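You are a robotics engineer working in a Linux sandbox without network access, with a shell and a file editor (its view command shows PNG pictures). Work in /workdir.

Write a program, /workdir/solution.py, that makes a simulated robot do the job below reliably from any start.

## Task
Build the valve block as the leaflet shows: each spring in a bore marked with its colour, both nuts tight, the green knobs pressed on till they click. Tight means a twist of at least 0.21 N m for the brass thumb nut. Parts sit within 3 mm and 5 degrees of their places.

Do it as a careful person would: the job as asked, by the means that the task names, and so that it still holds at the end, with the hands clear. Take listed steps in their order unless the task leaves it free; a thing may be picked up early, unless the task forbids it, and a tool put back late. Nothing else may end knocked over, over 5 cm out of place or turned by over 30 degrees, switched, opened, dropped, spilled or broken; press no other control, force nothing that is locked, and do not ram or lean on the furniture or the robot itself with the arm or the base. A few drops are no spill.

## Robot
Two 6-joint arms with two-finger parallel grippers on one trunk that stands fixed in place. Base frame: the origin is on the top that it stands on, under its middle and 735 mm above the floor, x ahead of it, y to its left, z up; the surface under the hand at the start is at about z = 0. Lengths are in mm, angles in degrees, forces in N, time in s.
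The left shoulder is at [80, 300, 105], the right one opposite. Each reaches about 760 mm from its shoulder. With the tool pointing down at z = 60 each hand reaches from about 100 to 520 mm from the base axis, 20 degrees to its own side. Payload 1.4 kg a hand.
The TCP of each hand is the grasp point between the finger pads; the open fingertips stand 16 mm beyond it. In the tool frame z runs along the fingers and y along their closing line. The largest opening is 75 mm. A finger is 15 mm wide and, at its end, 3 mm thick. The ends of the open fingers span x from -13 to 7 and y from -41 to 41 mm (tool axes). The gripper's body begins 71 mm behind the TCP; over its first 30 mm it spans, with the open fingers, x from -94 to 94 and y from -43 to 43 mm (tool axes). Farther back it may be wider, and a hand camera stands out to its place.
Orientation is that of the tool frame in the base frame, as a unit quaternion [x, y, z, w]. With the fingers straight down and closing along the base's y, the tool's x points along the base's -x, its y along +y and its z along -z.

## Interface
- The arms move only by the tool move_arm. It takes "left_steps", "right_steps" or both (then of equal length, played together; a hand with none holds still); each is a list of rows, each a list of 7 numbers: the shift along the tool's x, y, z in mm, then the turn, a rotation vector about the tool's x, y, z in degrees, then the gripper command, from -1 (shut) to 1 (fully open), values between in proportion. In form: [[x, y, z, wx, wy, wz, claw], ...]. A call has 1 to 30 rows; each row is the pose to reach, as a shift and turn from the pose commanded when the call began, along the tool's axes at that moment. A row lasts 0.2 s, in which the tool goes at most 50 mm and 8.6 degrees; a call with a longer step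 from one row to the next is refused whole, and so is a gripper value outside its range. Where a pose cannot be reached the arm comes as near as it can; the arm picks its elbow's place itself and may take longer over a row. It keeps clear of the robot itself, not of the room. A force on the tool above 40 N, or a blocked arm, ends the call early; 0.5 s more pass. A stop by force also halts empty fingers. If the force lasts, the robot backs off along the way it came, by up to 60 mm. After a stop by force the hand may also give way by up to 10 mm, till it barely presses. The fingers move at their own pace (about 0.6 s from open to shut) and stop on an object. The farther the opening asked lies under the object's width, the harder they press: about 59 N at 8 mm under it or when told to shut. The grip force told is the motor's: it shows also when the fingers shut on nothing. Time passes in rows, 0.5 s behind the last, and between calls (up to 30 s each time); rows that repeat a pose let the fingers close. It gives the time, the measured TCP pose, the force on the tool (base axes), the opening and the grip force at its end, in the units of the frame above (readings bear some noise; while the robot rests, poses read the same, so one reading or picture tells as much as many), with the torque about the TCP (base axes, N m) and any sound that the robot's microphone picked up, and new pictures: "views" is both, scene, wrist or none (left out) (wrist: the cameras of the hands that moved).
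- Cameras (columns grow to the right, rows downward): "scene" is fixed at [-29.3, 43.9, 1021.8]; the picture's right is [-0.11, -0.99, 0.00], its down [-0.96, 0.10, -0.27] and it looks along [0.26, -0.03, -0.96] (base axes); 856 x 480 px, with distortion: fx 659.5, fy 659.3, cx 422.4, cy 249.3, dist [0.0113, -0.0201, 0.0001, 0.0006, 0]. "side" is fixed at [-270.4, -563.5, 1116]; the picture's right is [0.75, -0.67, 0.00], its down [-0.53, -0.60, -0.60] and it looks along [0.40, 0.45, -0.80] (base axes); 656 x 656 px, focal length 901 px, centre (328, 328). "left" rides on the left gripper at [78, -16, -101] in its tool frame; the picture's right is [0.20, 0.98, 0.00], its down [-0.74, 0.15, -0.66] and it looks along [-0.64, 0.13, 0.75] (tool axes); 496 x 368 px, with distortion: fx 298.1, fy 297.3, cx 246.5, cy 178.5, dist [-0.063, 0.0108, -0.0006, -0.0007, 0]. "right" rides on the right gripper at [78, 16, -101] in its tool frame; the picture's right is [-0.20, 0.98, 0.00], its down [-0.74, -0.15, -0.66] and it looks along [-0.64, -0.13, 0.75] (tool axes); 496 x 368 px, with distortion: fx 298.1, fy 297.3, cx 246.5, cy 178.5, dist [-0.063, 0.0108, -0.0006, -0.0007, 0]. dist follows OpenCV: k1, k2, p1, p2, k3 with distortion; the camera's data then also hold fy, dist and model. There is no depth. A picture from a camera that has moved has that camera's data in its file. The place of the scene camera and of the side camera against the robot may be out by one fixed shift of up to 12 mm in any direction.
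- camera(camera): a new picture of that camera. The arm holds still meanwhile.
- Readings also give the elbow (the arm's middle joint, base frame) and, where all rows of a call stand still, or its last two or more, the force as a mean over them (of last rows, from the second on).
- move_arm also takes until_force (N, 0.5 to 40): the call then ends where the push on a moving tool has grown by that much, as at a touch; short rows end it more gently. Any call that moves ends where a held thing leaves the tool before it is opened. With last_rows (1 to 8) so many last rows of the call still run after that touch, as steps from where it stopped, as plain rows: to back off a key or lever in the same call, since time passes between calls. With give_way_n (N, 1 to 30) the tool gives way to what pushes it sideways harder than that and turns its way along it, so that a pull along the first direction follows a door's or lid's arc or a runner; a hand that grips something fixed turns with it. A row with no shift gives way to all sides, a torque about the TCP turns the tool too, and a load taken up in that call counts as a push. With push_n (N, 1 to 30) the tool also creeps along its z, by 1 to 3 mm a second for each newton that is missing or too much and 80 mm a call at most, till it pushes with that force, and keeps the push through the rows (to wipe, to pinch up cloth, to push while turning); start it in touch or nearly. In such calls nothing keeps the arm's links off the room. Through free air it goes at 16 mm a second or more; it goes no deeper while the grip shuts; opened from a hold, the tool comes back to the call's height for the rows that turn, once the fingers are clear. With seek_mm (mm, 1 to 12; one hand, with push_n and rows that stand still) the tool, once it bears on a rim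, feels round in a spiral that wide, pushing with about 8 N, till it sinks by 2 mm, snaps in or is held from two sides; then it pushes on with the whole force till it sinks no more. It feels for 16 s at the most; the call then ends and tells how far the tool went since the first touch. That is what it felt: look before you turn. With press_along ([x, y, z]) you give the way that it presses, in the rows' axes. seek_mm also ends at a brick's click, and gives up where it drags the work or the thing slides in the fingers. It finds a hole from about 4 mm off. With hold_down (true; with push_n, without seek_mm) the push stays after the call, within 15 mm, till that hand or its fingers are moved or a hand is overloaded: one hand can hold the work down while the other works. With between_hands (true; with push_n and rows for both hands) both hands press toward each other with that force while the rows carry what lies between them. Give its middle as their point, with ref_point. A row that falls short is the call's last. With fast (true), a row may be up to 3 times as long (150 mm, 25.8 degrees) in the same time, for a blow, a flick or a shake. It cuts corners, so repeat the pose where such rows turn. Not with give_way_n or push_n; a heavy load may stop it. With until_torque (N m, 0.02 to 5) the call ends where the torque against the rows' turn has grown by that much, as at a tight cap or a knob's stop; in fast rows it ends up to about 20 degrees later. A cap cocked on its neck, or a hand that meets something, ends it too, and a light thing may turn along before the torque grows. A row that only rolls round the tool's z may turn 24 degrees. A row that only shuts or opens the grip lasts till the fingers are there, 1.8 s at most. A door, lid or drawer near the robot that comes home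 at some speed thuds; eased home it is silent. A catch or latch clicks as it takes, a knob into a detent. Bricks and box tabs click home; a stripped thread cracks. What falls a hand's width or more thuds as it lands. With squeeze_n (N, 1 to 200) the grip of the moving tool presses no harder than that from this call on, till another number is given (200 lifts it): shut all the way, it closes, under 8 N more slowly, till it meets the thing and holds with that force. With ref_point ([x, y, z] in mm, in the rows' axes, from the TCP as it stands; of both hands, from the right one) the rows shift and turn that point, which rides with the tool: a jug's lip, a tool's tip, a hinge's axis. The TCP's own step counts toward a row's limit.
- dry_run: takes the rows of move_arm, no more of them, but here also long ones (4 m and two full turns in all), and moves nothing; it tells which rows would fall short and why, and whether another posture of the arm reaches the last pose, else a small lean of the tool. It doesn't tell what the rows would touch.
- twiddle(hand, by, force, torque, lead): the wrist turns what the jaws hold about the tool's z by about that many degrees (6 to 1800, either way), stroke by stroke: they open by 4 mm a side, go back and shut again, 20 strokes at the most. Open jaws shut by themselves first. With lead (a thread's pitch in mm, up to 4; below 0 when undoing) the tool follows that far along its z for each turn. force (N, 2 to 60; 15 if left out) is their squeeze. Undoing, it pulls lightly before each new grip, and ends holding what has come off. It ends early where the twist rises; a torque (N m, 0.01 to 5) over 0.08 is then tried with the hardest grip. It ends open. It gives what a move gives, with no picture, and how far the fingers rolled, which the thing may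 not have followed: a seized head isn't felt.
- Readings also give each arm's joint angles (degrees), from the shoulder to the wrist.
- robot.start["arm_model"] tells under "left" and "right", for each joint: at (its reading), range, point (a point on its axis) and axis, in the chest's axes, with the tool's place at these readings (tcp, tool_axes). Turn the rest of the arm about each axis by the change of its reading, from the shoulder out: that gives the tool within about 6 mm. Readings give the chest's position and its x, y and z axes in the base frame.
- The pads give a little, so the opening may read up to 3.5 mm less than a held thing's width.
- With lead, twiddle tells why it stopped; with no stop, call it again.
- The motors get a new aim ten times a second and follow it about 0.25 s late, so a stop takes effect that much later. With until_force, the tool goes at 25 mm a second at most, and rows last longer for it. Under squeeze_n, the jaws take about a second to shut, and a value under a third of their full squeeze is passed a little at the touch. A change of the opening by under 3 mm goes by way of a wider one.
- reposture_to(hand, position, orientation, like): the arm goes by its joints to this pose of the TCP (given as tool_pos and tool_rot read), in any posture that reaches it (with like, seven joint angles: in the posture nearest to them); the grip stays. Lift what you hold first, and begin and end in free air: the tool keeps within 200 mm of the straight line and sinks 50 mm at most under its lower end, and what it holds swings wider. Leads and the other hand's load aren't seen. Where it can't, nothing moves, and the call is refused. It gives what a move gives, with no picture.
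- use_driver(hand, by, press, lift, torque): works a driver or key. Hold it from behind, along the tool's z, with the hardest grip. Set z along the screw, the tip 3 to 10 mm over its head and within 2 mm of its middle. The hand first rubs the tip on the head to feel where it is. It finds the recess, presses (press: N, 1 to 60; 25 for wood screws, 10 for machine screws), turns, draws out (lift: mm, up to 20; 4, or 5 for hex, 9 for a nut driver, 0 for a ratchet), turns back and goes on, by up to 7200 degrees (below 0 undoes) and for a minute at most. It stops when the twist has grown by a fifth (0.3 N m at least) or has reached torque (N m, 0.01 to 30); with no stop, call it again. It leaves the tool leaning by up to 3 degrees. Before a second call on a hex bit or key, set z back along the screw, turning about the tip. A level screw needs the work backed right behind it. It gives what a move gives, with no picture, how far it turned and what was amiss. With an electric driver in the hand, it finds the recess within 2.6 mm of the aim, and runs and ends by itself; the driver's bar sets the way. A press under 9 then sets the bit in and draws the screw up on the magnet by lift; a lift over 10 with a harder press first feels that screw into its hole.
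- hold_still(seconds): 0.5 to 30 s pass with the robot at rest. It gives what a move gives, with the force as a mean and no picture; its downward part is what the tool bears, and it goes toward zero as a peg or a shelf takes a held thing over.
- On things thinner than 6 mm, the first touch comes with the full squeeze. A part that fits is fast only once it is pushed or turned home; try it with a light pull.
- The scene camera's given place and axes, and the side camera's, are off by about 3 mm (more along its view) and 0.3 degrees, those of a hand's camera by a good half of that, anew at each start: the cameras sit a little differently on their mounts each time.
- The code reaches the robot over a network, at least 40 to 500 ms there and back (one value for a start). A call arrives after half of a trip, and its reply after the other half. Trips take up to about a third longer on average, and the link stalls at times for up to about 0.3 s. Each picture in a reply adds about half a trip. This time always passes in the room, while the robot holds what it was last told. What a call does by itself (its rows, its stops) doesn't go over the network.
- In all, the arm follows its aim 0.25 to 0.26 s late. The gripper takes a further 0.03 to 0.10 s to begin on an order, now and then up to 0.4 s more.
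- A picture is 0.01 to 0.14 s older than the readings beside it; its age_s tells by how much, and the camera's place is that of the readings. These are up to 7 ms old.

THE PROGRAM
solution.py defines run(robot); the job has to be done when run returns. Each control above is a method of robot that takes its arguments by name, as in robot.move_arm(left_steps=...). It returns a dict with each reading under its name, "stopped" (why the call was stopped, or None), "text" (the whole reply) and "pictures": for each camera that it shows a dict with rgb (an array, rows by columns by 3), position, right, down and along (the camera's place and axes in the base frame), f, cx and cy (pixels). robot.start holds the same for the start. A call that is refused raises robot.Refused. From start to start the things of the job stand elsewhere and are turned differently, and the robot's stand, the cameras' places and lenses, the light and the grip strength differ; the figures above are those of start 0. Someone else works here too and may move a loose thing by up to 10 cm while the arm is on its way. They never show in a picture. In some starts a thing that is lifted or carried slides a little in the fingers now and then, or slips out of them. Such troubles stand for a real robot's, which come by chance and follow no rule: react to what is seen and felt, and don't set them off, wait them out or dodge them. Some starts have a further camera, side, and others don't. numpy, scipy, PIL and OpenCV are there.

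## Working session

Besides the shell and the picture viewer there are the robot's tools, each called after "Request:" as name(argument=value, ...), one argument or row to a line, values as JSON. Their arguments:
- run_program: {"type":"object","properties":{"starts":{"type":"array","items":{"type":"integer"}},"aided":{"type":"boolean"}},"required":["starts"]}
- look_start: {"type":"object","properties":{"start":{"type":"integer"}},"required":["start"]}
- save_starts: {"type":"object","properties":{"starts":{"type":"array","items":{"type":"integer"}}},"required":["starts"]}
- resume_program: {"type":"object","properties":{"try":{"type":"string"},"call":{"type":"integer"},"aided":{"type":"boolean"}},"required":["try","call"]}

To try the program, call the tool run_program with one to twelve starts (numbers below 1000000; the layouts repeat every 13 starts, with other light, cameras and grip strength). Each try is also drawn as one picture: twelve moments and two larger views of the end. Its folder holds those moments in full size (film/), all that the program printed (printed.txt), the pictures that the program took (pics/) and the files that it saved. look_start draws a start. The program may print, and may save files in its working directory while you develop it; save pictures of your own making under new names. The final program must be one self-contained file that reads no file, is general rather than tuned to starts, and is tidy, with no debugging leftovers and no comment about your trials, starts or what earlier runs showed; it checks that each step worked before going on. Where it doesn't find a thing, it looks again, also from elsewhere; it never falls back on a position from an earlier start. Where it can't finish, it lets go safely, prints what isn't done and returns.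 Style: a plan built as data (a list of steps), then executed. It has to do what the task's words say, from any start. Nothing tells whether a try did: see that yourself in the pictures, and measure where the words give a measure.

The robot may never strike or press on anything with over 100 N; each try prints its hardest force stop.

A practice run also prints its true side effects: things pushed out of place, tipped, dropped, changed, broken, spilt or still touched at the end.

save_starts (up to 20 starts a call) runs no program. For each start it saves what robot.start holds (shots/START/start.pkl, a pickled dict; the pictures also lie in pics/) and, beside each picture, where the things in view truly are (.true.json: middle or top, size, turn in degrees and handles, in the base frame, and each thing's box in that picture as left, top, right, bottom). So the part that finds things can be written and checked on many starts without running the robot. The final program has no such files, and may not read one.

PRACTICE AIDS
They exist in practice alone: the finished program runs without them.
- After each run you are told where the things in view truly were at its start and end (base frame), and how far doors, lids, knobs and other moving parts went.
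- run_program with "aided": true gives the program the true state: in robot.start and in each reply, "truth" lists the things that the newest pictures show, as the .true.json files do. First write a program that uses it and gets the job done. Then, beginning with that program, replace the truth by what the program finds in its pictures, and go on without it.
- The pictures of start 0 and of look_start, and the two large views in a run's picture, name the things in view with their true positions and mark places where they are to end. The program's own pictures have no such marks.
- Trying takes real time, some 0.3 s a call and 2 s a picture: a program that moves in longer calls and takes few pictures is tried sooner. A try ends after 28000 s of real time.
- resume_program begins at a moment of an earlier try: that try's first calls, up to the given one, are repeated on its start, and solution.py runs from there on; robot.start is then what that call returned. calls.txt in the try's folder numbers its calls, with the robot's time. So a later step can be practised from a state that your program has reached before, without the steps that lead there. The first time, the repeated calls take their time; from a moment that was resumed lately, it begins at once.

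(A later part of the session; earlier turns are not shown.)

```bash
cd /workdir && cat src/a_* src/b_*
```

```text
import collections
import contextlib
import copy
import functools
import itertools
import math

import cv2
import numpy as np
from scipy import ndimage
from scipy.spatial.transform import Rotation

HANDS = ("left", "right")
UP = np.array([0.0, 0.0, 1.0])
DOWN = np.diag([-1.0, 1.0, -1.0])


# ---------------------------------------------------------------- geometry

def rot(vec):
    return cv2.Rodrigues(np.asarray(vec, float))[0]


def rot_vec(R):
    return Rotation.from_matrix(R).as_rotvec()


def rot_x(a):
    c, s = math.cos(a), math.sin(a)
    return np.array([[1, 0, 0], [0, c, -s], [0, s, c]])


def rot_y(a):
    c, s = math.cos(a), math.sin(a)
    return np.array([[c, 0, s], [0, 1, 0], [-s, 0, c]])


def rot_z(a):
    c, s = math.cos(a), math.sin(a)
    return np.array([[c, -s, 0], [s, c, 0], [0, 0, 1]])


def frame(R=np.eye(3), p=(0, 0, 0)):
    F = np.eye(4)
    F[:3, :3], F[:3, 3] = R, p
    return F


def shift(x=0.0, y=0.0, z=0.0):
    return frame(p=(x, y, z))


def inv(F):
    return frame(F[:3, :3].T, -F[:3, :3].T @ F[:3, 3])


def apply(F, points):
    return np.asarray(points, float) @ F[:3, :3].T + F[:3, 3]


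def unit(v):
    return v / np.maximum(np.linalg.norm(v, axis=-1, keepdims=True), 1e-12)


def norm(v):
    return float(np.linalg.norm(v))


def wrap(a):
    return (a + math.pi) % (2 * math.pi) - math.pi


def nudge(F, x):
    """F moved by x[:3] and turned by x[3:] about its own origin, both in the outer axes."""
    return frame(rot(x[3:6]) @ F[:3, :3], F[:3, 3] + x[:3])


def gap(A, B):
    """The nudge that takes A to B."""
    return np.r_[B[:3, 3] - A[:3, 3], rot_vec(B[:3, :3] @ A[:3, :3].T)]


def yaw_of(F):
    return math.atan2(F[1, 0], F[0, 0])


def tilt_of(F):
    return math.acos(min(1.0, abs(F[2, 2])))


def tool_down(p, yaw, pitch=0.0):
    """The tool at p, its camera looking toward yaw, its fingers leaning that way by pitch."""
    return frame(rot_z(yaw) @ rot_y(-pitch) @ DOWN, p)


# ---------------------------------------------------------------- kinematics

SIDE = {"left": 1.0, "right": -1.0}
UPPER_ARM, FOREARM, WRIST_DROP = 264.0, (245.0, 60.0), 74.0
WRIST_IN_TOOL = np.array([-44.0, 0.0, -166.25])
JOINT_LOW = np.radians([-148, -88, -88, -88, -88, -118])
JOINT_HIGH = np.radians([148, 118, 85, 88, 88, 118])
JOINT_YIELD = np.radians([0, 0.43, 0.1, 1.5, 1.5, 0]) / 300


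def arm_base(hand):
    return np.array([60.0, 300.0 * SIDE[hand], 105.0])


def read_joints(hand, angles):
    a, s = angles, SIDE[hand]
    return np.radians([-s * a[0], a[1], a[3] - 90, a[4] - 90, s * (a[5] - 90), s * a[6]]) + [0, 0, 0, math.pi / 2, 0, 0]


def chain(hand, q):
    """The tool's pose, and a point on each joint's axis with that axis."""
    R0 = rot_z(q[0])
    R1, R2, R3 = R0 @ rot_y(q[1]), R0 @ rot_y(q[1] + q[2]), R0 @ rot_y(q[1] + q[2] + q[3] - math.pi / 2)
    R4 = R3 @ rot_x(q[4])
    R5 = R4 @ rot_z(q[5]) @ DOWN
    p0 = arm_base(hand)
    p1 = p0 + 20.0 * R0[:, 0]
    p2 = p1 + UPPER_ARM * R1[:, 2]
    p3 = p2 + FOREARM[0] * R2[:, 0] + FOREARM[1] * R2[:, 2]
    p4 = p3 - WRIST_DROP * R3[:, 2]
    side = R0[:, 1]
    return (frame(R5, p4 - R5 @ WRIST_IN_TOOL), np.array([p0, p1, p2, p3, p4, p4]),
            np.array([UP, side, side, side, R3[:, 0], R4[:, 2]]))


def forward(hand, q):
    return chain(hand, q)[0]


def jacobian(hand, q):
    F, points, axes = chain(hand, q)
    return np.hstack([np.cross(axes, F[:3, 3] - points), axes]).T


def inverse(hand, F):
    """Joint angles for a tool pose, elbow up, or None where the arm is too short."""
    w = apply(F, WRIST_IN_TOOL) - arm_base(hand)
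    q0 = math.atan2(w[1], w[0])
    M = rot_z(-q0) @ F[:3, :3] @ DOWN
    q4 = math.asin(max(-1.0, min(1.0, -M[1, 2])))
    pitch, q5 = math.atan2(M[0, 2], M[2, 2]), math.atan2(M[1, 0], M[1, 1])
    r = math.hypot(w[0], w[1]) - 20.0 + WRIST_DROP * math.sin(pitch)
    z = w[2] + WRIST_DROP * math.cos(pitch)
    fore, d = math.hypot(*FOREARM), math.hypot(r, z)
    c = (d * d - UPPER_ARM ** 2 - fore ** 2) / (2 * UPPER_ARM * fore)
    if abs(c) > 0.995:
        return None
    bend = math.acos(c)
    q1 = math.atan2(r, z) - math.atan2(fore * math.sin(bend), UPPER_ARM + fore * c)
    q2 = bend - math.atan2(*FOREARM)
    return np.array([q0, q1, q2, pitch - q1 - q2 + math.pi / 2, q4, q5])


def flex(q):
    """How far the joints yield to the arm's own weight, unseen by the motors."""
    hand = -157 * math.sin(q[1] + q[2] + q[3] - math.pi / 2) - 22 * math.cos(q[5])
    fore = hand + FOREARM[0] * math.cos(q[1] + q[2]) + FOREARM[1] * math.sin(q[1] + q[2])
    sideways = -83 * math.sin(q[4]) + 22 * math.sin(q[5])
    return JOINT_YIELD * (0, fore + UPPER_ARM * math.sin(q[1]), fore, hand, sideways, 0)


def joint_margin(q):
    return -1.0 if q is None else float(min((q - JOINT_LOW).min(), (JOINT_HIGH - q).min()))


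def read_pose(reply, hand):
    return frame(Rotation.from_quat(reply[hand + "_tool_rot"]).as_matrix(), reply[hand + "_tool_pos"])
# ---------------------------------------------------------------- pictures

class View:
    """A picture with its lens; pose is the camera's place in the base frame."""

    def __init__(self, picture, pose=None):
        self.raw, self.gains = np.asarray(picture["rgb"]), np.ones(3, np.float32)
        self.f = np.array([picture["f"], picture.get("fy", picture["f"])], float)
        self.c = np.array([picture["cx"], picture["cy"]], float)
        self.dist = np.array(picture.get("dist", np.zeros(5)), float)
        self.size = np.array(self.raw.shape[1::-1])
        self.free = np.ones(self.raw.shape[:2], np.float32)
        if pose is None:
            axes = np.array([picture["right"], picture["down"], picture["along"]], float).T
            pose = frame(Rotation.from_matrix(axes).as_matrix(), picture["position"])
        self.pose = pose

    @property
    def rgb(self):
        return cv2.transform(self.raw.astype(np.float32), np.diag(self.gains))

    def pixels(self, P):
        """Pixels of points given in the camera's own frame."""
        z = np.maximum(P[..., 2], 1.0)
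        x, y = np.clip(P[..., 0] / z, -1.6, 1.6), np.clip(P[..., 1] / z, -1.6, 1.6)
        k1, k2, p1, p2, k3 = self.dist
        r2 = x * x + y * y
        g = 1 + r2 * (k1 + r2 * (k2 + r2 * k3))
        u = x * g + 2 * p1 * x * y + p2 * (r2 + 2 * x * x)
        v = y * g + p1 * (r2 + 2 * y * y) + 2 * p2 * x * y
        return np.stack([u, v], -1) * self.f + self.c

    def project(self, P):
        return self.pixels(apply(inv(self.pose), P))

    def own_rays(self, uv):
        K = np.array([[self.f[0], 0, self.c[0]], [0, self.f[1], self.c[1]], [0, 0, 1]])
        xy = cv2.undistortPoints(np.asarray(uv, float).reshape(-1, 1, 2), K, self.dist)[:, 0]
        return unit(np.c_[xy, np.ones(len(xy))]).reshape(np.shape(uv)[:-1] + (3,))

    def rays(self, uv):
        return self.own_rays(uv) @ self.pose[:3, :3].T

    def on_plane(self, uv, z):
        d, o = self.rays(uv), self.pose[:3, 3]
        return o + d * ((z - o[2]) / np.minimum(d[..., 2:], -1e-3))

    def sees(self, uv):
        return sample(self.free, uv, 0.0) > 0.99

    def hide(self, points):
        """Takes what lies behind these points for unseen."""
        P = apply(inv(self.pose), points)
        hull = cv2.convexHull(np.round(self.pixels(P[P[:, 2] > 15])).astype(np.int32))
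        cv2.fillConvexPoly(self.free, hull, 0.0)
        cv2.polylines(self.free, [hull], True, 0.0, 7)

    def masked(self, free):
        view = copy.copy(self)
        view.free = free
        return view

    def balance(self, gain):
        """Evens out the colour cast by the grey gripper and the exposure by the bench's wood; where little wood
        shows, gain is kept. Gives the gain."""
        w, h = self.size
        grey = self.raw[int(0.82 * h):, int(0.32 * w):int(0.68 * w)].reshape(-1, 3)
        grey = grey[grey[:, 1] >= np.median(grey[:, 1])].mean(0) + 0.1
        self.gains = (grey[1] / grey).astype(np.float32)
        seen = self.rgb[::3, ::3][self.free[::3, ::3] > 0] + 1
        wood = (np.abs(seen / seen[:, 1:2] - WOOD / WOOD[1]) < 0.06).all(1) & (seen[:, 1] > 60)
        if wood.mean() > 0.15:
            gain = float(WOOD[1] / np.median(seen[wood, 1]))
        self.gains = self.gains * np.float32(gain)
        return gain

    def channel(self, name):
        return CHANNELS[name](self).astype(np.float32)


def sample(image, uv, outside=None):
    uv = np.asarray(uv, np.float32)
    flat = uv.reshape(-1, 2)
    if not len(flat):
        return np.zeros(uv.shape[:-1] + image.shape[2:], np.float32)
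    pad = -len(flat) % 512
    grid = np.vstack([flat, np.zeros((pad, 2), np.float32)]).reshape(-1, 512, 2)
    border = cv2.BORDER_REPLICATE if outside is None else cv2.BORDER_CONSTANT
    out = cv2.remap(image, grid, None, cv2.INTER_LINEAR, borderMode=border, borderValue=outside or 0.0)
    return out.reshape((-1,) + image.shape[2:])[:len(flat)].reshape(uv.shape[:-1] + image.shape[2:])


def _mix(view, weights):
    return cv2.transform(view.raw.astype(np.float32), (view.gains * np.array(weights, np.float32))[None])


def _share(view, weights):
    return _mix(view, weights) / (_mix(view, (1, 1, 1)) + 20.0)


def _tinted(view, red, blue, green):
    """1 where the ratios of red and of blue to green, and green itself, lie within these bounds."""
    r, g, b = cv2.split(cv2.GaussianBlur(view.rgb, (0, 0), 1.0))
    return (r > red[0] * g) & (r < red[1] * g) & (b > blue[0] * g) & (b < blue[1] * g) & (g > green[0]) & (g < green[1])


def _ringed(view):
    """High about thin dark lines on steel."""
    lines = cv2.morphologyEx(np.log(view.channel("light") + 10), cv2.MORPH_BLACKHAT, np.ones((5, 5))) > 0.3
    steel = cv2.blur(_tinted(view, (0.88, 1.11), (0.83, 1.2), (55, 500)).astype(np.float32), (9, 9))
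    return np.minimum(8 * cv2.GaussianBlur(lines * (steel > 0.3).astype(np.float32), (0, 0), 4), 1)


WOOD = np.array([161.5, 140.0, 106.0])
CHANNELS = {
    "light": lambda v: _mix(v, (0.33, 0.34, 0.33)),
    "red": lambda v: _mix(v, (1, -0.6, -0.4)),
    "green": lambda v: _mix(v, (-1, 1, 0)),
    "blue": lambda v: _mix(v, (-0.8, -0.2, 1)),
    "brass": lambda v: _mix(v, (-0.2, 1, -1)),
    "redness": lambda v: _share(v, (1, -1.5, 0.5)),
    "greenness": lambda v: _share(v, (-1, 1, 0)),
    "blueness": lambda v: np.minimum(_share(v, (-1, 0, 1)), _share(v, (0, -1.5, 1.5))),
    "brassness": lambda v: _share(v, (-0.25, 1.25, -1)) - 2 * np.maximum(_share(v, (-1, 1, 0)), 0),
    "warmth": lambda v: 300 * _share(v, (1, 0, -1)),
    "sheen": lambda v: 60 * np.log(_mix(v, (0, 0, 1)) + 10),
    "wood": lambda v: _tinted(v, (1.09, 1.22), (0.68, 0.82), (35, 235)),
    "cork": lambda v: _tinted(v, (1.27, 1.62), (0.5, 0.76), (25, 200)),
    "orange": lambda v: _tinted(v, (1.62, 2.3), (0.55, 0.82), (30, 160)),
    "steel": lambda v: _tinted(v, (0.9, 1.07), (0.88, 1.15), (85, 500)),
    "ringed": _ringed,
}


def blobs(mask, least, most=1e9):
    n, labels, stats, centres = cv2.connectedComponentsWithStats(mask.astype(np.uint8), connectivity=4)
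    return [(centres[k], stats[k, 4], labels == k) for k in range(1, n) if least <= stats[k, 4] <= most]


# ---------------------------------------------------------------- fitting outlines to edges

DARK_LINE = 2


class Outline:
    """Points on a thing's edges: at, out (the way across the edge), face (normal of the face that must be
    turned to the camera), the channel to look in, and whether it rises (1) or falls (-1) going out, does
    either (0), or has a DARK_LINE there."""

    def __init__(self, parts=()):
        self.parts = list(parts)

    def add(self, at, out, channel, sign, face=UP, weight=1.0):
        at = np.asarray(at, float).reshape(-1, 3)
        self.parts.append((at, np.broadcast_to(out, at.shape), np.broadcast_to(face, at.shape), channel, sign, weight))
        return self

    def line(self, a, b, out, n, *args, **kwargs):
        t = (np.arange(n)[:, None] + 0.5) / n
        return self.add(np.array(a) * (1 - t) + np.array(b) * t, np.array(out, float), *args, **kwargs)

    def circle(self, centre, radius, n, *args, **kwargs):
        return self.add(np.array(centre) + radius * ring(n), ring(n), *args, **kwargs)

    def cylinder(self, eye, low, high, radius, channel, sign=-1, ends=(True, True), weight=1.0):
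        """The silhouette of a cylinder about the z axis, as seen from eye."""
        flat = eye * (1, 1, 0)
        toward, limit = unit(flat), radius / max(norm(flat), 1e-6)
        for s in (1, -1) if limit < 1 else ():
            out = limit * toward + s * math.sqrt(1 - limit ** 2) * np.cross(UP, toward)
            self.line(radius * out + low * UP, radius * out + high * UP, out, int((high - low) / 2.5) + 2, channel, sign,
                      unit(flat - radius * out), weight)
        around = ring(int(3 * radius) + 6)
        for z, way, wanted in zip((low, high), (-1, 1), ends):
            rim = around[(around @ toward < limit) == ((eye[2] - z) * way > 0)]
            if wanted and len(rim):
                at, along = radius * rim + z * UP, np.cross(UP, rim)
                out = unit(np.cross(along, eye - at))
                out *= np.sign((out * (rim + way * UP)).sum(1, keepdims=True))
                face = np.cross(out, along)
                self.add(at, out, channel, sign, face * np.sign((face * (eye - at)).sum(1, keepdims=True)), weight)
        return self

    def join(self, other, F):
        """Adds another outline that stands at F."""
        self.parts += [(apply(F, at), out @ F[:3, :3].T, face @ F[:3, :3].T, *rest) for at, out, face, *rest in other.parts]
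        return self

    def patch(self, centre, u, v, nu, nv, *args, **kwargs):
        c, u, v = (np.array(a, float) for a in (centre, u, v))
        for s in (1, -1):
            self.line(c + s * v - 0.88 * u, c + s * v + 0.88 * u, unit(s * v), nu, *args, **kwargs)
            self.line(c + s * u - 0.7 * v, c + s * u + 0.7 * v, unit(s * u), nv, *args, **kwargs)
        return self


def ring(n):
    a = 2 * math.pi * (np.arange(n) + 0.5) / n
    return np.c_[np.cos(a), np.sin(a), np.zeros(n)]


def match_edges(view, outline, F, reach, least=3.0):
    """For the outline at F (camera frame): its points, and the edge found near each with normal and weight."""
    at, out, face = (np.vstack([p[k] for p in outline.parts]) for k in range(3))
    count = [len(p[0]) for p in outline.parts]
    names, sign, weight = (np.repeat([p[k] for p in outline.parts], count) for k in (3, 4, 5))
    P, R = apply(F, at), F[:3, :3]
    uv = view.pixels(P)
    along = view.pixels(P + 0.1 * np.cross(face, out) @ R.T) - uv
    normal = unit(along[:, ::-1] * (1, -1))
    normal *= np.sign(((view.pixels(P + 0.1 * out @ R.T) - uv) * normal).sum(1, keepdims=True))
    keep = ((face @ R.T * unit(P)).sum(1) < -0.12) & (P[:, 2] > 20)
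    keep &= view.sees(uv + 2 * normal) & view.sees(uv - 2 * normal)
    at, uv, normal, names, sign, weight = (a[keep] for a in (at, uv, normal, names, sign, weight))
    steps = np.arange(-reach - 1.5, reach + 1.51, 0.5)
    line = uv[:, None] + steps[:, None] * normal[:, None]
    side = 0.7 * normal[:, None, ::-1] * (1, -1)
    profile = np.zeros(line.shape[:2], np.float32)
    for name in set(names):
        m = names == name
        profile[m] = sum(sample(view.channel(name), line[m] + s * side[m]) for s in (-1, 0, 1)) / 3
    slope = (profile[:, 4:] - profile[:, :-4] + profile[:, 3:-1] - profile[:, 1:-3]) / 3
    groove = np.minimum(profile[:, 4:], profile[:, :-4]) - profile[:, 2:-2]
    groove = 2 * groove + (profile[:, 4:] + profile[:, :-4]) / 2 - profile[:, 2:-2]
    slope = np.select([sign[:, None] == 0, sign[:, None] == DARK_LINE], [np.abs(slope), groove], slope * sign[:, None])
    slope = slope * view.sees(line[:, 2:-2])
    steps = steps[2:-2]
    peak = (slope[:, 1:-1] >= slope[:, :-2]) & (slope[:, 1:-1] > slope[:, 2:])
    k = np.argmax(slope[:, 1:-1] * peak * (1 - 0.5 * (steps[1:-1] / reach) ** 2), 1) + 1
    i = np.arange(len(k))
    a, b, c = slope[i, k - 1], slope[i, k], slope[i, k + 1]
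    offset = steps[k] + 0.25 * (a - c) / np.minimum(a - 2 * b + c, -1e-6)
    found = peak[i, k - 1] & (b > least)
    return at, uv + np.clip(offset, -reach, reach)[:, None] * normal, normal, weight * found * np.minimum(1.0, b / (3 * least))


class Fit:
    """A fitted pose in the base frame, the share and count of seen points that lie on edges, and what the edges tell."""

    def __init__(self, pose, share, count, info):
        self.pose, self.share, self.count, self.info = pose, share, count, info


def fit_outline(views, outline, start, spread, reaches=(6, 4, 2.5, 2), prior=None, noise=0.8):
    """Moves the outline from start onto the edges in one or more pictures; spread is how far from the prior it may
    be (six standard deviations, or a covariance). outline may be a function of the camera's place in its frame."""
    views = views if isinstance(views, list) else [views]
    prior = start if prior is None else prior
    spread = np.asarray(spread, float)
    stiff = np.diag(spread ** -2.0) if spread.ndim == 1 else np.linalg.inv(spread)
    F = start
    for reach in reaches:
        shapes = [outline(apply(inv(F), view.pose[:3, 3])) if callable(outline) else outline for view in views]
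        matches = [match_edges(view, shape, inv(view.pose) @ F, reach) for view, shape in zip(views, shapes)]
        weight = np.concatenate([m[3] for m in matches])
        if (weight > 0).sum() < 4:
            return Fit(F, 0.0, 0, np.zeros((6, 6)))
        for scale in (0.6 * reach, 0.35 * reach, 0.25 * reach):
            miss, J = (np.concatenate(a) for a in zip(*[edge_misses(view, F, *m[:3]) for view, m in zip(views, matches)]))
            w = weight / (1 + (miss / scale) ** 2) ** 2 / noise ** 2
            info = J.T @ (J * w[:, None])
            F = nudge(F, np.linalg.solve(info + stiff, J.T @ (w * miss) - stiff @ gap(prior, F)))
    good = (weight > 0) & (np.abs(miss) < 0.8)
    return Fit(F, float(good.mean()), int(good.sum()), info)


def edge_misses(view, F, at, uv, normal):
    """How far each point lies from its edge, in pixels, and how that changes with a nudge of F."""
    to_camera, arm = inv(view.pose), at @ F[:3, :3].T
    P = apply(to_camera, arm + F[:3, 3])
    here = view.pixels(P)
    J = np.stack([((view.pixels(P + 0.01 * e) - here) * normal).sum(1) for e in to_camera[:3, :3].T], 1) / 0.01
    return ((uv - here) * normal).sum(1), np.hstack([J, np.cross(arm, J)])


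def fit_points(view, points, uv, start, spread, weight=1.0):
    """The pose near start at which a thing's points fall on the pixels uv."""
    F, stiff = start, np.diag(np.asarray(spread, float) ** -2.0)
    for _ in range(3):
        arm = points @ F[:3, :3].T
        here = view.project(arm + F[:3, 3])
        J = np.stack([view.project(arm + F[:3, 3] + 0.01 * e) - here for e in np.eye(3)], 2) / 0.01
        J = np.concatenate([J, np.cross(arm[:, None], J)], 2).reshape(-1, 6)
        F = nudge(F, np.linalg.solve(weight * J.T @ J + stiff, weight * J.T @ (uv - here).ravel() - stiff @ gap(start, F)))
    return F
```

```bash
cd /workdir && cat src/c_* src/d_*
```

```text
# ---------------------------------------------------------------- room to move

def solid(F, hx, hy, hz, round_by=0.0):
    """A box about F with half sizes hx, hy, hz, grown in its x-y plane by round_by (so also a cylinder)."""
    return np.r_[F[:3, :3].ravel(), F[:3, 3], hx, hy, hz, round_by]


def rod(a, b, radius):
    a, b = np.asarray(a, float), np.asarray(b, float)
    return solid(frame(axes_along(b - a), (a + b) / 2), 0, 0, norm(b - a) / 2, radius)


def axes_along(z):
    z = unit(np.asarray(z, float))
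    x = unit(np.cross((0.0, 1.0, 0.0) if abs(z[1]) < 0.9 else (1.0, 0.0, 0.0), z))
    return np.array([x, np.cross(z, x), z]).T


def distances(points, solids):
    """Signed distance of each point from the nearest solid."""
    if not len(solids):
        return np.full(len(points), 1e3)
    S = np.asarray(solids)
    local = np.abs((points[None] - S[:, None, 9:12]) @ S[:, :9].reshape(-1, 3, 3)) - S[:, None, 12:15]
    x, y, z = local[..., 0], local[..., 1], local[..., 2]
    flat = np.hypot(np.maximum(x, 0), np.maximum(y, 0)) + np.minimum(np.maximum(x, y), 0) - S[:, 15:]
    return (np.hypot(np.maximum(flat, 0), np.maximum(z, 0)) + np.minimum(np.maximum(flat, z), 0)).min(0)


def near_solids(solids, centre, reach):
    S = np.asarray(solids).reshape(-1, 16)
    return S[np.linalg.norm(S[:, 9:12] - centre, axis=1) - np.linalg.norm(S[:, 12:15], axis=1) - S[:, 15] < reach]


FULL_OPENING = 75.0
# A finger's cross sections in the tool frame: z, front x, back x, thickness.
FINGER = np.array([(16, 6, -7, 3), (9, 7, -13, 4), (0, 7, -19, 5), (-11, 7, -25, 6.8), (-20, 7, -30, 10.5),
                   (-31, 7, -36, 15), (-42, 8, -44, 19.5), (-53, 8, -60, 24), (-62, 9, -94, 24)], float)
FINGER_POINTS = np.array([(x, y, z) for z, front, back, thick in FINGER for y in (0.0, thick)
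                          for x in np.linspace(front, back, int((front - back) / 9) + 2)])
HAND_BODY = np.array([(x, y, -81, 10) for x in np.linspace(2, -84, 6) for y in np.linspace(-34, 34, 5)], float)
MAST = [rod((0, 0, 0), (0, 0, 100), 58), rod((0, -4, 100), (-220, -8, 700), 30)]


def hand_balls(hand, width):
    """Balls (x, y, z, radius) in the tool frame that stand for the fingers, the gripper's body and the camera."""
    one = FINGER_POINTS + (0, width / 2, 0)
    points = np.vstack([one, one * (1, -1, 1)])
    y = -16 * SIDE[hand]
    return np.vstack([np.c_[points, np.zeros(len(points))], HAND_BODY,
                      [(86, y, -110, 19), (50, y / 2, -112, 9), (-44, 0, -110, 36), (-80, 0, -92, 20)]])


def link_balls(hand, q):
    """Balls in the base frame for the wrist and the forearm."""
    _, p, axes = chain(hand, q)
    along = [p[2] + (p[3] - p[2]) * t for t in (0.0, 0.35, 0.7, 1.0)]
    return np.c_[np.array(along + [p[4], p[4] + 68 * axes[4]]), (50, 42, 42, 45, 40, 46)]


def foot_solids(hand, q):
    """An arm's foot and shoulder, as large as the robot takes them when it keeps clear of itself."""
    _, p, axes = chain(hand, q)
    foot, shoulder = p[0] * (1, 1, 0), p[1] - 7 * UP - 0.15 * (p[1] - p[0])
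    return [solid(shift(*foot), 42, 110, 55), rod(foot, p[0], 59), rod(shoulder - 19 * axes[1], shoulder + 19 * axes[1], 56)]


def own_solids(hand, q):
    p = chain(hand, q)[1]
    return foot_solids(hand, q) + [rod(p[1], p[2], 38)]


def arm_solids(hand, q):
    """An arm with the wide berth that the other one gives it; its foot comes first."""
    F, p, axes = chain(hand, q)
    return [rod(p[0] * (1, 1, 0), p[0] + 35 * UP, 52), rod(p[1], p[2] + 40 * unit(p[2] - p[1]), 75), rod(p[2], p[3], 80),
            rod(p[3], p[4] + 80 * axes[4], 75), solid(F @ shift(0, 0, -80), 120, 85, 120)]


def gripper_mask(view, mount, width, margin=4, behind=-45.0):
    """1 where the hand's camera looks past its own gripper, of whose fingers all counts from x = behind on."""
    mask = np.zeros(view.raw.shape[:2], np.uint8)
    to_camera = inv(mount)
    pieces = [[(x, y, z) for x in (11, -60) for y in (-46, 46) for z in (-61, -100)]]
    for s in (1, -1):
        for a, b in zip(FINGER[:-1], FINGER[1:]):
            pieces.append([(x, s * (width / 2 + y), z) for z, front, back, thick in (a, b)
                           for x in (front, max(back + 3, behind)) for y in (0, thick - 0.5)])
    for piece in pieces:
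        uv = view.pixels(apply(to_camera, piece))
        cv2.fillConvexPoly(mask, cv2.convexHull(np.round(uv).astype(np.int32)), 1)
    return 1.0 - cv2.dilate(mask, cv2.getStructuringElement(cv2.MORPH_ELLIPSE, (2 * margin + 1,) * 2)).astype(np.float32)


def finger_outline(width, eye):
    """The open fingers' silhouette in the tool frame, as seen from eye."""
    outline = Outline()
    edges = (((6.5, 2.55, 14), (7, 5.7, -6), 10, 1), ((7, 6.55, -12), (7, 20.7, -46), 16, 1), ((-13, -0.15, 8), (-42, 0.15, -40), 20, -1))
    for s in (1, -1):
        for a, b, n, way in edges:
            a, b = ((np.array(p) + (0, width / 2, 0)) * (1, s, 1) for p in (a, b))
            out = unit(np.cross(b - a, eye - a))
            face = unit(np.cross(out, b - a))
            outline.line(a, b, out * np.sign(out[1] * s * way), n, "light", 1, face * np.sign(face @ (eye - a)))
        outline.add((6, s * (width / 2 + 1.2), 15.2), UP, "light", 1, np.array([1.0, 0.0, 0.0]), 5.0)
    return outline
# ---------------------------------------------------------------- one arm

FRICTION_BAND = np.radians([0.22, 0.55, 0.48, 0.3, 0.33, 0.35])
JOINT_STIFFNESS = np.array([80.0, 80.0, 80.0, 10.0, 10.0, 10.0]) * 1000


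class Trouble(Exception):
    """A step did not work."""


class Blocked(Trouble):
    """The robot would not take an arm that way."""


class Arm:
    """Keeps the commanded pose and maps between true poses and what the motors read."""

    def __init__(self, robot, hand):
        self.robot, self.hand = robot, hand
        self.offset, self.stand = np.zeros(6), frame()
        self.first_mount = self.mount = self.find_mount(robot.start)
        self.command = read_pose(robot.start, hand)
        self.lead, self.sag = np.zeros(6), np.zeros(6)
        self.opening = FULL_OPENING
        self.gain = 1.0
        self.held, self.grip, self.held_width = None, None, 0.0
        self.heard, self.calibrated, self.adrift, self.barred = "", False, False, []
        self.take_readings(robot.start)

    def find_mount(self, reply):
        """The camera's true place in the tool frame, from how the open fingers show in its picture."""
        picture = reply["pictures"][self.hand]
        given = inv(read_pose(reply, self.hand)) @ View(picture).pose
        fit = fit_outline(View(picture, given), lambda eye: finger_outline(reply[self.hand + "_width"], eye), frame(),
                          (3, 3, 3, 0.002, 0.002, 0.002), (10, 7, 4, 2.5, 2))
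        return inv(fit.pose) @ given if fit.share > 0.5 else given

    def take_readings(self, reply):
        pose, angles = read_pose(reply, self.hand), read_joints(self.hand, reply[self.hand + "_joint angles"])
        pose[:3, :3] = rot(0.6 * gap(pose, forward(self.hand, angles))[3:]) @ pose[:3, :3]
        q = inverse(self.hand, pose)
        self.read = angles if q is None else angles + wrap(q - angles)
        self.width = reply[self.hand + "_width"]
        self.heard += " " + reply["heard"] if reply.get("heard") else ""
        self.reply = reply

    @property
    def q(self):
        return self.read + self.offset

    @property
    def pose(self):
        return self.pose_at(self.q)

    def pose_at(self, q):
        return self.stand @ forward(self.hand, q + flex(q))

    def solve(self, F, margin=0.025):
        """True joint angles for a true pose, or None if the joints don't allow it."""
        q = inverse(self.hand, inv(self.stand) @ F)
        return q - flex(q) if q is not None and joint_margin(q - flex(q) - self.offset) > margin else None

    def lifted(self, F, rise):
        """True joint angles for the tool so far above F, leaning outward as little as the wrist needs."""
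        axis = unit(np.cross(F[:3, 3] - arm_base(self.hand), UP))
        postures = (self.solve(nudge(F, np.r_[0, 0, rise, lean * axis])) for lean in np.arange(0, 0.6, 0.03))
        return next((q for q in postures if q is not None), None)

    def line(self, goal, step=15.0, start=None):
        """Joint angles along the straight way to a pose."""
        start = self.pose if start is None else start
        d = gap(start, goal)
        n = int(max(norm(d[:3]) / step, norm(d[3:]) / (step * 0.004))) + 1
        path = [self.solve(nudge(start, d * k / n), 0.0) for k in range(1, n + 1)]
        return None if any(q is None for q in path) else path

    def sweep(self, goal, start=None, pace=1.0):
        """Joint angles along the joints' own way to a posture, eased at both ends."""
        start = self.q if start is None else start
        poses = [forward(self.hand, start + (goal - start) * t) for t in np.linspace(0, 1, 9)]
        steps = np.array([gap(a, b) for a, b in zip(poses, poses[1:])])
        size = 8 / pace * max(np.linalg.norm(steps[:, :3], axis=1).max() / 36, np.linalg.norm(steps[:, 3:], axis=1).max() / 0.105)
        shares = np.ones(int(size) + 1) if size < 1.5 else np.r_[0.5, np.ones(int(size)), 0.5]
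        return [start + (goal - start) * t for t in np.cumsum(shares) / shares.sum()]

    def balls(self, width=None, part=None, grip=None):
        """The hand, and the part that it holds or would hold, as balls in the tool frame."""
        part, grip = (self.held, self.grip) if part is None else (part, grip)
        balls = hand_balls(self.hand, max(self.width, self.opening) if width is None else width)
        if part is None:
            return balls
        load = part.balls()
        return np.vstack([balls, np.c_[apply(grip, load[:, :3]), load[:, 3]]])

    def aim(self, q, push=0.0):
        """What to tell the motors so that the soft, rubbing joints go to q and press down by push."""
        spring = jacobian(self.hand, q)[2] * ((self.held.weight if self.held else 0.0) - push) / JOINT_STIFFNESS
        aim = q - self.offset + self.sag + FRICTION_BAND * self.lead + spring
        return forward(self.hand, np.clip(aim, JOINT_LOW + 0.002, JOINT_HIGH - 0.002))

    def aims(self, path, push):
        out, last = [], self.q
        for q, force in zip(path, np.broadcast_to(push, len(path))):
            self.lead = np.clip(self.lead + (q - last) / 0.002, -1, 1)
            out.append(self.aim(q, force))
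            last = q
        return out

    def play(self, poses, look=False, **options):
        """Sends poses as the motors are to read them; gives the last reply."""
        if self.adrift:
            self.regain_command()
        rows, last = [], self.command
        for pose in poses:
            d = gap(last, pose)
            n = int(max(norm(d[:3]) / 47, norm(d[3:]) / 0.14)) + 1
            rows += [nudge(last, d * k / n) for k in range(1, n + 1)]
            last = pose
        claw = 2 * self.opening / FULL_OPENING - 1
        while rows:
            n = 1
            while n < min(30, len(rows)) and norm(gap(self.command, rows[n])[3:]) < 2.6:
                n += 1
            part, rows = rows[:n], rows[n:]
            steps = [inv(self.command) @ pose for pose in part]
            steps = [[float(a) for a in (*D[:3, 3], *np.degrees(rot_vec(D[:3, :3])), claw)] for D in steps]
            views = "wrist" if look and not rows else "none"
            reply = self.robot.move_arm(**{self.hand + "_steps": steps}, views=views, **options)
            self.take_readings(reply)
            self.command = part[-1]
            self.check_move(reply)
        return self.reply

    def check_move(self, reply):
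        stopped = reply["stopped"] or "out of reach" in reply["text"] and "out of reach"
        if stopped:
            self.regain_command()
        if self.held and (self.width < 0.85 * self.held_width - 2 or "left the tool" in str(stopped)):
            part, self.held = self.held, None
            with contextlib.suppress(Trouble):
                self.open(part.kind.width + 8)
            raise Trouble("the %s slipped out of the %s hand" % (part.kind.name, self.hand))
        if stopped == "out of reach" or "robot's body" in str(stopped):
            self.barred.append(self.read)
            raise Blocked("the %s arm was kept from its goal" % self.hand)
        if stopped:
            raise Trouble("the %s arm was %s" % (self.hand, stopped))

    def regain_command(self):
        """After the robot has moved by itself, sets its commanded pose to where the tool stands."""
        self.command, self.lead, self.adrift = forward(self.hand, self.read), np.zeros(6), True
        with contextlib.suppress(self.robot.Refused):
            self.take_readings(self.robot.reposture_to(
                hand=self.hand, position=[float(a) for a in self.command[:3, 3]],
                orientation=[float(a) for a in Rotation.from_matrix(self.command[:3, :3]).as_quat()]))
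            self.adrift = False

    def follow(self, path, push=0.0, look=False, rest=False, **options):
        """Moves along a path of true joint angles. With rest, the motors end without strain; with look, gives the
        picture at the end."""
        if path is None:
            raise Trouble("the %s arm cannot go that way" % self.hand)
        aims = self.aims(path, push)
        if look or rest:
            self.lead = np.zeros(6)
            aims += [aims[-1], self.aim(path[-1])]
        reply = self.play(aims, look, **options)
        return self.view(reply["pictures"][self.hand]) if look else None

    def reach(self, *goals, step=7.0, look=False):
        """Goes straight from goal to goal through free air, and learns from its miss how the joints sag."""
        path, start = [], self.pose
        for goal in goals:
            leg = self.line(goal, step, start)
            if leg is None:
                raise Trouble("the %s arm cannot go that way" % self.hand)
            path, start = path + leg, goal
        view = self.follow(path, look=look, rest=True)
        self.sag = np.clip(self.sag + 0.3 * np.clip(path[-1] - self.q, -0.005, 0.005), -0.008, 0.008)
        return view

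    def centre(self, goal, point, lever=0.0, within=0.6):
        """Small turns of the wrist alone bring a point of the tool (and, by that lever, its heading) over its goal."""
        for _ in range(3):
            miss = np.r_[(apply(goal, point) - apply(self.pose, point))[:2], gap(self.pose, goal)[5]]
            if norm(miss * (1, 1, lever)) < within:
                break
            J = jacobian(self.hand, self.q)[:, 3:]
            J[:3] += np.cross(J[3:].T, self.pose[:3, :3] @ point).T
            turn = np.r_[0, 0, 0, np.clip(np.linalg.solve(J[[0, 1, 5]], miss * (1, 1, lever > 0)), -0.02, 0.02)]
            self.follow([self.q + turn], rest=True)

    def rise(self, by, look=False):
        """Lifts the tool straight up."""
        start = self.pose
        path = [self.lifted(start, z) for z in np.linspace(0, by, int(by / 9) + 2)[1:]]
        return self.follow([q for q in path if q is not None] or None, look=look)

    def twist(self):
        """The clockwise twist that the tool gives, in N m: as the last joint strains, and as the robot reckons it."""
        strain = self.read[5] - inverse(self.hand, self.command)[5]
        return (strain - FRICTION_BAND[5]) * JOINT_STIFFNESS[5] / 1000, self.reply[self.hand + "_torque"][2]

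    def grasp(self, squeeze):
        self.opening = 0.0
        self.play([self.command], squeeze_n=float(squeeze))
        self.held_width = self.width

    def open(self, width):
        self.opening = min(width, FULL_OPENING)
        self.play([self.command])

    def look(self):
        reply = self.robot.camera(camera=self.hand)
        return self.view(reply["pictures"][self.hand])

    def view(self, picture):
        view = View(picture, self.pose @ self.mount)
        view.arm, view.read = self, self.read
        view.free = gripper_mask(view, self.mount, self.width)
        if self.held:
            view.hide(apply(self.pose @ self.grip, self.held.balls()[:, :3]))
        self.gain = view.balance(self.gain)
        return view
```

```bash
cd /workdir && cat src/g_* src/h_*
```

```text
# ---------------------------------------------------------------- searching the bench

class Grid:
    """Cells on the bench between two corners."""

    def __init__(self, low, high, cell):
        self.low, self.cell = np.array(low, float), cell
        self.x, self.y = (np.arange(a, b, cell) for a, b in zip(low, high))
        self.shape = (len(self.x), len(self.y))

    def points(self, z, window=(slice(None), slice(None))):
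        return np.stack(np.broadcast_arrays(self.x[window[0], None], self.y[None, window[1]], float(z)), -1)

    def index(self, P):
        return tuple(np.clip(np.round((P[..., k] - self.low[k]) / self.cell), 0, self.shape[k] - 1).astype(int) for k in (0, 1))

    def window(self, view):
        """The cells that a picture may show, no more than 55 degrees from straight below its camera."""
        w, h = view.size
        eye = view.pose[:3, 3]
        corners = view.on_plane(np.array([(0, 0), (w, 0), (0, h), (w, h), (w / 2, 0)], float), 0.0)
        corners = np.clip(np.vstack([corners, eye]), eye - 1.43 * eye[2], eye + 1.43 * eye[2])
        return tuple(slice(a, b + 1) for a, b in zip(self.index(corners.min(0)), self.index(corners.max(0))))


class Plane:
    """A picture laid onto a level plane, for taking means over rings."""

    def __init__(self, view, grid, window, z):
        self.view, self.grid, self.window, self.z = view, grid, window, z
        rows, columns = (w.stop - w.start for w in window)
        x, y = (grid.low[k] + grid.cell * (window[k].start + 4 * np.arange(-(-n // 4)) + 1.5) for k, n in enumerate((rows, columns)))
        coarse = view.project(np.stack(np.broadcast_arrays(x[:, None], y, float(z)), -1)).astype(np.float32)
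        self.uv = cv2.resize(coarse, None, fx=4, fy=4, interpolation=cv2.INTER_LINEAR)[:rows, :columns]
        self.seen, self.laid = self.lay(view.free), {}

    def at(self, z):
        return Plane(self.view, self.grid, self.window, z)

    def lay(self, image):
        return cv2.remap(image, self.uv, None, cv2.INTER_LINEAR)

    def mean(self, channel, inner, outer, power=1):
        """The mean of a channel over a ring about each cell; what the picture does not show counts as usual."""
        if channel not in self.laid:
            image = self.view.channel(channel)
            self.laid[channel] = np.where(self.seen > 0.9, self.lay(image), np.median(image[:180:6, ::6]))
        r = np.arange(-int(outer / self.grid.cell), int(outer / self.grid.cell) + 1) * self.grid.cell
        r = np.hypot(r[:, None], r)
        kernel = np.clip(np.minimum(r - inner + 3 * (inner == 0), outer - r) / self.grid.cell + 0.5, 0, 1)
        return cv2.filter2D(self.laid[channel] ** power, -1, (kernel / kernel.sum()).astype(np.float32))

    def scatter(self, channel, inner, outer):
        return np.sqrt(np.maximum(self.mean(channel, inner, outer, 2) - self.mean(channel, inner, outer) ** 2, 0))


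def least(*terms):
    return np.clip(np.minimum.reduce(terms), 0, 1)


def liner_score(top):
    rim, warmth = top.mean("sheen", 8.5, 11), top.mean("warmth", 8.5, 11)
    return least((rim - top.mean("sheen", 0, 6)) / 25, (rim - top.mean("sheen", 14, 17)) / 12,
                 (top.mean("warmth", 14, 17) - warmth) / 22, (26 - warmth) / 10)


def knob_score(top):
    green, around = top.mean("greenness", 0, 8), top.mean("greenness", 16, 20)
    return least(green / 0.1, (green - around) / 0.15, 2 - 3 * top.scatter("greenness", 0, 8) / np.maximum(green, 1e-3))


def nut_score(top):
    brass = top.mean("brassness", 6, 10.5)
    return least((brass - top.mean("brassness", 17, 20)) / 0.12, 2 - 5 * top.scatter("brassness", 6, 10.5) / np.maximum(brass, 1e-3),
                 2 - top.scatter("brassness", 17, 20) / 0.03)


def spring_score(top, channel, level):
    middle = top.at(top.z - 6)
    colour, around = middle.mean(channel, 0, 6), middle.mean(channel, 14, 18)
    return least((colour - level) / 0.1, (colour - around) / 0.15, 2 - middle.scatter(channel, 14, 18) / 0.05)


def spool_score(top):
    planes = [top.at(top.z - drop) for drop in (4, 20, 36)]
    return least(*[(plane.mean("brassness", 0, 3) - 0.11) / 0.06 for plane in planes],
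                 (top.at(top.z - 48).mean("cork", 11, 16) + planes[0].mean("wood", 9, 14)) / 0.4)


def mosaic(views, grid, z, channel, level=None):
    """Per cell: the sum of a channel over the pictures, or how many have it above a level, and how many show the cell."""
    total, count = np.zeros(grid.shape, np.float32), np.zeros(grid.shape, np.float32)
    for view in views:
        window = grid.window(view)
        plane = Plane(view, grid, window, z)
        laid = plane.lay(view.channel(channel))
        total[window] += (laid if level is None else laid > level) * plane.seen
        count[window] += plane.seen
    return total, count


def search_plate(image, grid, likely):
    """The best of the likely places for a plate's shape in a map of its colour: a list of (score, x, y, yaw)."""
    r = np.arange(-int(135 / grid.cell), int(135 / grid.cell) + 1) * grid.cell
    best, yaws = np.zeros(grid.shape, np.float32), np.zeros(grid.shape)
    for yaw in np.radians(np.arange(0, 180, 3)):
        along = np.abs(r[:, None] * math.cos(yaw) + r * math.sin(yaw))
        across = np.abs(r * math.cos(yaw) - r[:, None] * math.sin(yaw))
        inside = (along < HALF_LENGTH - 2) & (across < HALF_WIDTH - 2) & ((across > 12) | (along > 70))
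        around = (along < HALF_LENGTH + 14) & (across < HALF_WIDTH + 14) & ((along > HALF_LENGTH + 4) | (across > HALF_WIDTH + 4))
        score = cv2.filter2D(image, -1, (inside / inside.sum() - 1.5 * around / around.sum()).astype(np.float32),
                             borderType=cv2.BORDER_REPLICATE)
        yaws[score > best] = yaw
        best = np.maximum(best, score)
    return [(score, x, y, yaws[grid.index(np.array([x, y]))]) for score, x, y in peaks(best * likely, grid, 70.0, 0.12)[:5]]


def peaks(image, grid, apart, lowest):
    """The highest places of a map, so far apart: a list of (height, x, y)."""
    found, image = [], image.copy()
    while image.max() > lowest and len(found) < 20:
        i, j = np.unravel_index(image.argmax(), grid.shape)
        found.append((float(image[i, j]), grid.x[i], grid.y[j]))
        cv2.circle(image, (int(j), int(i)), int(apart / grid.cell), 0, -1)
    return found


def search(views, grid, z, score, radius):
    """Where the pictures, the steep ones above all, agree that a thing's top is on the plane z: a list of
    (score, x, y), best first."""
    total, count = np.zeros(grid.shape, np.float32), np.zeros(grid.shape, np.float32)
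    for view in views:
        window = grid.window(view)
        if min(w.stop - w.start for w in window) < 10:
            continue
        plane = Plane(view, grid, window, z)
        seen = cv2.erode(plane.seen, np.ones((int(1.6 * radius / grid.cell) | 1,) * 2)) > 0.99
        value, weight = score(plane) * seen, seen * unit(view.pose[:3, 3] - grid.points(z, window))[..., 2] ** 3
        total[window] += (0.9 * cv2.dilate(value, np.ones((int(5 / grid.cell) | 1,) * 2)) + 0.1 * value) * weight
        count[window] += weight
    return peaks(cv2.GaussianBlur(total / (count + 0.12), (0, 0), 1.5 / grid.cell), grid, max(1.6 * radius, 15), 0.15)
# ---------------------------------------------------------------- the parts
# A part's frame lies in the middle of its foot, z up.

LINER_TOP, STEM_TOP = 2.0, 39.5


def liner_crown(eye):
    return Outline().circle((0, 0, 42.2), 7.95, 24, "light", 1)


def liner_rings(eye):
    outline, front = liner_crown(eye), ring(40)[ring(40) @ unit(eye * (1, 1, 0)) > 0.3]
    for z in (6.0, 22.0, 38.0):
        outline.add(12.5 * front + z * UP, UP, "light", DARK_LINE, front)
    return outline


def liner_outline(eye):
    return liner_rings(eye).circle((0, 0, 42.2), 12.25, 30, "warmth", 1)


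def liner_all_round(eye):
    outline = liner_rings(eye).circle((0, 0, 1.8), 7.95, 24, "light", 1, -UP)
    return outline.cylinder(eye, 2, 42, 12.3, "warmth", 1, ends=(False, False), weight=0.5)


def spool_crown(eye):
    return Outline().cylinder(eye, 39, 62.2, 3.6, "brass", ends=(False, True))


def spool_outline(eye):
    return Outline().cylinder(eye, 30, 62.2, 3.6, "brass", ends=(False, True))


def whole_spool_outline(eye):
    return spool_outline(eye).cylinder(eye, 0.8, 24.5, 7.4, "brass", ends=(True, False))


def spool_all_round(eye):
    return spool_outline(eye).cylinder(eye, 0.5, 8, 7.4, "brass", ends=(True, False)).cylinder(eye, 18, 24.5, 7.4, "brass", ends=(False, False))


def gasket_outline(eye):
    outline = plate_edges(Outline(), 1.5, "red", -1)
    for x in BORES:
        outline.circle((x, 0, 1.5), 13.3, 24, "red", 1)
    for x in STUDS:
        outline.circle((x, 0, 1.5), 4.6, 12, "red", 1)
    return outline


def cover_crown(eye):
    return plate_edges(Outline(), 12.0, "sheen", -1)


def cover_outline(eye):
    outline = cover_crown(eye)
    for x in (*BORES, *STUDS):
        outline.circle((x, 0, 12.0), 5.9, 14, "light", 0)
    return outline


def nut_outline(eye):
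    return Outline().cylinder(eye, 7, 15.5, 13.3, "brass")


def nut_all_round(eye):
    return nut_outline(eye).circle((0, 0, 15.5), 4.3, 16, "light", 1).circle((0, 0, 0.5), 4.3, 16, "light", 1, -UP)


def knob_outline(eye):
    return Outline().cylinder(eye, 0.3, 13.2, 10.75, "green")


def knob_all_round(eye):
    return knob_outline(eye).circle((0, 0, 0.3), 4.2, 16, "light", 1, -UP)


class Kind:
    """A kind of part, of which the job takes count.
    steps: (height of the top, radius) of each round section; a plate has none. two_way: both its ends are alike.
    rests: the heights at which its foot may wait. look: what it is searched by as it waits; tint: a channel and the
    level above which it shows there, however it lies.
    outline, whole, crown, all_round: its edges as they show where it waits, in the hand, once fitted, and overturned.
    tips, squeeze: how far above its foot the fingertips hold it, and how hard.
    mouth, depths, home: the heights of its foot above the body's top where it meets its seat, where its way down is
    checked, the last being where it is let go, and where it ends."""

    def __init__(self, name, count, height, weight, steps, rests, look, outline, tips, squeeze, mouth, depths, home,
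                 whole=None, crown=None, all_round=None, tint=None, two_way=False):
        self.name, self.count, self.height, self.weight, self.steps, self.two_way = name, count, height, weight, steps, two_way
        self.rests, self.look, self.tint = rests, look, tint
        self.outline, self.whole, self.crown, self.all_round = outline, whole or outline, crown or outline, all_round or outline
        self.tips, self.squeeze = tips, squeeze
        self.mouth, self.depths, self.release, self.home = mouth, depths, depths[-1], home
        self.radius = max(r for _, r in steps) if steps else HALF_WIDTH
        self.width = 2 * steps[-1][1] if steps else 2 * HALF_WIDTH


def spring_kind(colour, level):
    return Kind(colour + " spring", 2, 18.0, 0.0, [(18.0, 7.0)], (RACK_HEIGHT, 0.0), lambda top: spring_score(top, colour + "ness", level),
                lambda eye: Outline().cylinder(eye, 0.5, 16, 6.85, colour), tint=(colour + "ness", level + 0.03), two_way=True,
                tips=11.0, squeeze=35.0, mouth=LINER_TOP, depths=(-7.0,), home=-42.0)


RACK_HEIGHT, REST_HEIGHT = 20.0, 14.0
KINDS = {kind.name: kind for kind in (
    Kind("liner", 4, 44.0, 0.8, [(44.0, 12.5)], (0.0,), liner_score, liner_outline, crown=liner_crown,
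         all_round=liner_all_round, tint=("ringed", 0.5), two_way=True,
         tips=28.0, squeeze=50.0, mouth=0.0, depths=(-8.0, -22.0), home=-42.0),
    spring_kind("red", 0.15),
    spring_kind("blue", 0.0),
    Kind("spool", 4, 63.0, 0.4, [(25.0, 7.5), (63.0, 3.5)], (5.0, 0.0), spool_score, spool_outline, whole=whole_spool_outline,
         crown=spool_crown, all_round=spool_all_round, tint=("brassness", 0.14),
         tips=40.0, squeeze=40.0, mouth=LINER_TOP, depths=(-6.0, -22.0), home=-23.5),
    Kind("gasket", 1, 2.0, 0.3, None, (REST_HEIGHT, 0.0), "orange", gasket_outline,
         tips=-2.5, squeeze=25.0, mouth=STUD_HEIGHT, depths=(24.0, 14.0, 3.5), home=0.0),
    Kind("cover", 1, 12.0, 3.6, None, (0.0, REST_HEIGHT + 2), "steel", cover_outline, crown=cover_crown,
         tips=2.5, squeeze=60.0, mouth=STEM_TOP, depths=(32.0, 24.0, 13.0, 2.5), home=2.0),
    Kind("nut", 2, 16.0, 0.5, [(16.0, 13.4)], (0.0,), lambda top: nut_score(top.at(top.z - 2)), nut_outline,
         all_round=nut_all_round, tint=("brassness", 0.14),
         tips=6.0, squeeze=40.0, mouth=STUD_HEIGHT, depths=(24.0, 20.0), home=20.3),
    Kind("knob", 4, 15.0, 0.1, [(15.0, 11.0)], (0.0,), lambda top: knob_score(top.at(top.z - 6)), knob_outline,
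         all_round=knob_all_round, tint=("greenness", 0.05),
         tips=3.0, squeeze=50.0, mouth=STEM_TOP, depths=(34.0,), home=30.0))}


class Part:
    """score: how sure it is that this is such a part; seat: its pose in the body's frame once it is fitted."""

    def __init__(self, kind, pose, score=1.0):
        self.kind, self.pose, self.score, self.weight = kind, pose, score, kind.weight
        self.seat = None

    @property
    def middle(self):
        return apply(self.pose, (0, 0, self.kind.height / 2))

    @property
    def upright(self):
        return self.pose[2, 2] > 0.9

    def solids(self):
        if not self.kind.steps:
            return [solid(self.pose @ shift(z=self.kind.height / 2), HALF_LENGTH, HALF_WIDTH, self.kind.height / 2)]
        return [solid(self.pose @ shift(z=top / 2), 0, 0, top / 2, radius) for top, radius in self.kind.steps]

    def balls(self):
        """Points on its skin, in its own frame, as balls of no size."""
        if self.kind.steps:
            points = np.vstack([ring(8) * radius + (0, 0, z) for top, radius in self.kind.steps for z in (0, top / 2, top)])
        else:
            points = np.array([(x, y, z) for x in np.linspace(-HALF_LENGTH, HALF_LENGTH, 25)
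                               for y in (-HALF_WIDTH, 0, HALF_WIDTH) for z in (0, self.kind.height)])
        return np.c_[points, np.zeros(len(points))]

    def skin(self):
        return apply(self.pose, self.balls()[:, :3])

    def settled(self):
        """Itself, set onto the bench if it is about there."""
        lowest = min(self.pose[2, 3] + z * self.pose[2, 2] for z in (0, self.kind.steps[0][0]))
        lowest -= self.kind.radius * math.sin(tilt_of(self.pose))
        self.pose = shift(z=-lowest * (lowest < 2.5)) @ self.pose
        return self

    def lies_on(self, plate):
        local = apply(inv(plate.pose) @ self.pose, self.balls()[:, :3])
        over = (np.abs(local[:, :2]) < (HALF_LENGTH + 2, HALF_WIDTH + 2)).all(1)
        return bool(over.any()) and local[over, 2].mean() > plate.kind.height / 2


class Body:
    """The valve body, and the colour that each bore is marked with."""

    def __init__(self, pose, colours):
        self.pose, self.colours = pose, colours

    def solids(self):
        return [solid(self.pose @ shift(z=-BODY_HEIGHT / 2), HALF_LENGTH, HALF_WIDTH + 3, BODY_HEIGHT / 2)] + [
            solid(self.pose @ shift(x, 0, STUD_HEIGHT / 2), 0, 0, STUD_HEIGHT / 2, 4.0) for x in STUDS]


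def fit_plate(kind, views, guess):
    """A plate near that pose as the pictures have it: lying flat, unless it is clearly propped up."""
    def at(z, pitch=0.0, roll=0.0):
        return frame(rot_z(yaw_of(guess)) @ rot_y(pitch) @ rot_x(roll), (*guess[:2, 3], z))

    def best(starts, spread):
        return max((fit_outline(views, kind.outline, start, spread, reaches) for start in starts
                    for reaches in ((10, 7, 4, 2.5, 2), (5, 3.5, 2.5, 2))), key=lambda fit: fit.count)

    flat = best([at(z) for z in kind.rests], (15, 15, 1, 0.002, 0.002, 0.1))
    free = best([guess, at(18, 0.15), at(18, -0.15), at(10, 0, 0.3), at(10, 0, -0.3)], (15, 15, 10, 0.15, 0.15, 0.1))
    return flat if flat.count > 0.9 * free.count else free


def fit_round(kind, views, place, guesses=()):
    """A round part whose thickest section is about at that place, as the pictures have it: standing either way up or
    lying flat, unless it is clearly propped up. Its score is the share of its edges that the better pictures show."""
    def merit(fit):
        return fit.count * fit.share

    turns = [np.eye(3)] + [rot_x(math.pi)] * (not kind.two_way)
    turns += [rot_z(yaw) @ rot_y(math.pi / 2) for yaw in np.radians(np.arange(0, 180 if kind.two_way else 360, 20))]
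    starts = [frame(R, place - R[:, 2] * kind.steps[0][0] / 2) for R in turns] + list(guesses)
    fits = sorted((fit_outline(views, kind.all_round, start, (8, 8, 5, 0.002, 0.002, 0.25), (8, 4)) for start in starts), key=merit)
    flat = max((fit_outline(views, kind.all_round, fit.pose, (5, 5, 5, 0.002, 0.002, 0.15), (5, 3.5, 2.5, 2)) for fit in fits[-4:]), key=merit)
    free = fit_outline(views, kind.all_round, flat.pose, (8, 8, 8, 0.2, 0.2, 0.15), (9, 6, 4, 2.5, 2))
    pose = (free if merit(free) > 1.25 * merit(flat) else flat).pose
    each = sorted((fit_outline(view, kind.all_round, pose, (2, 2, 0.5, 0.002, 0.002, 0.02), (4, 2.5, 2)) for view in views), key=merit)
    return Part(kind, pose, float(np.mean([fit.share * min(fit.count / 20, 1) for fit in each[len(each) // 3:]]))).settled()
```

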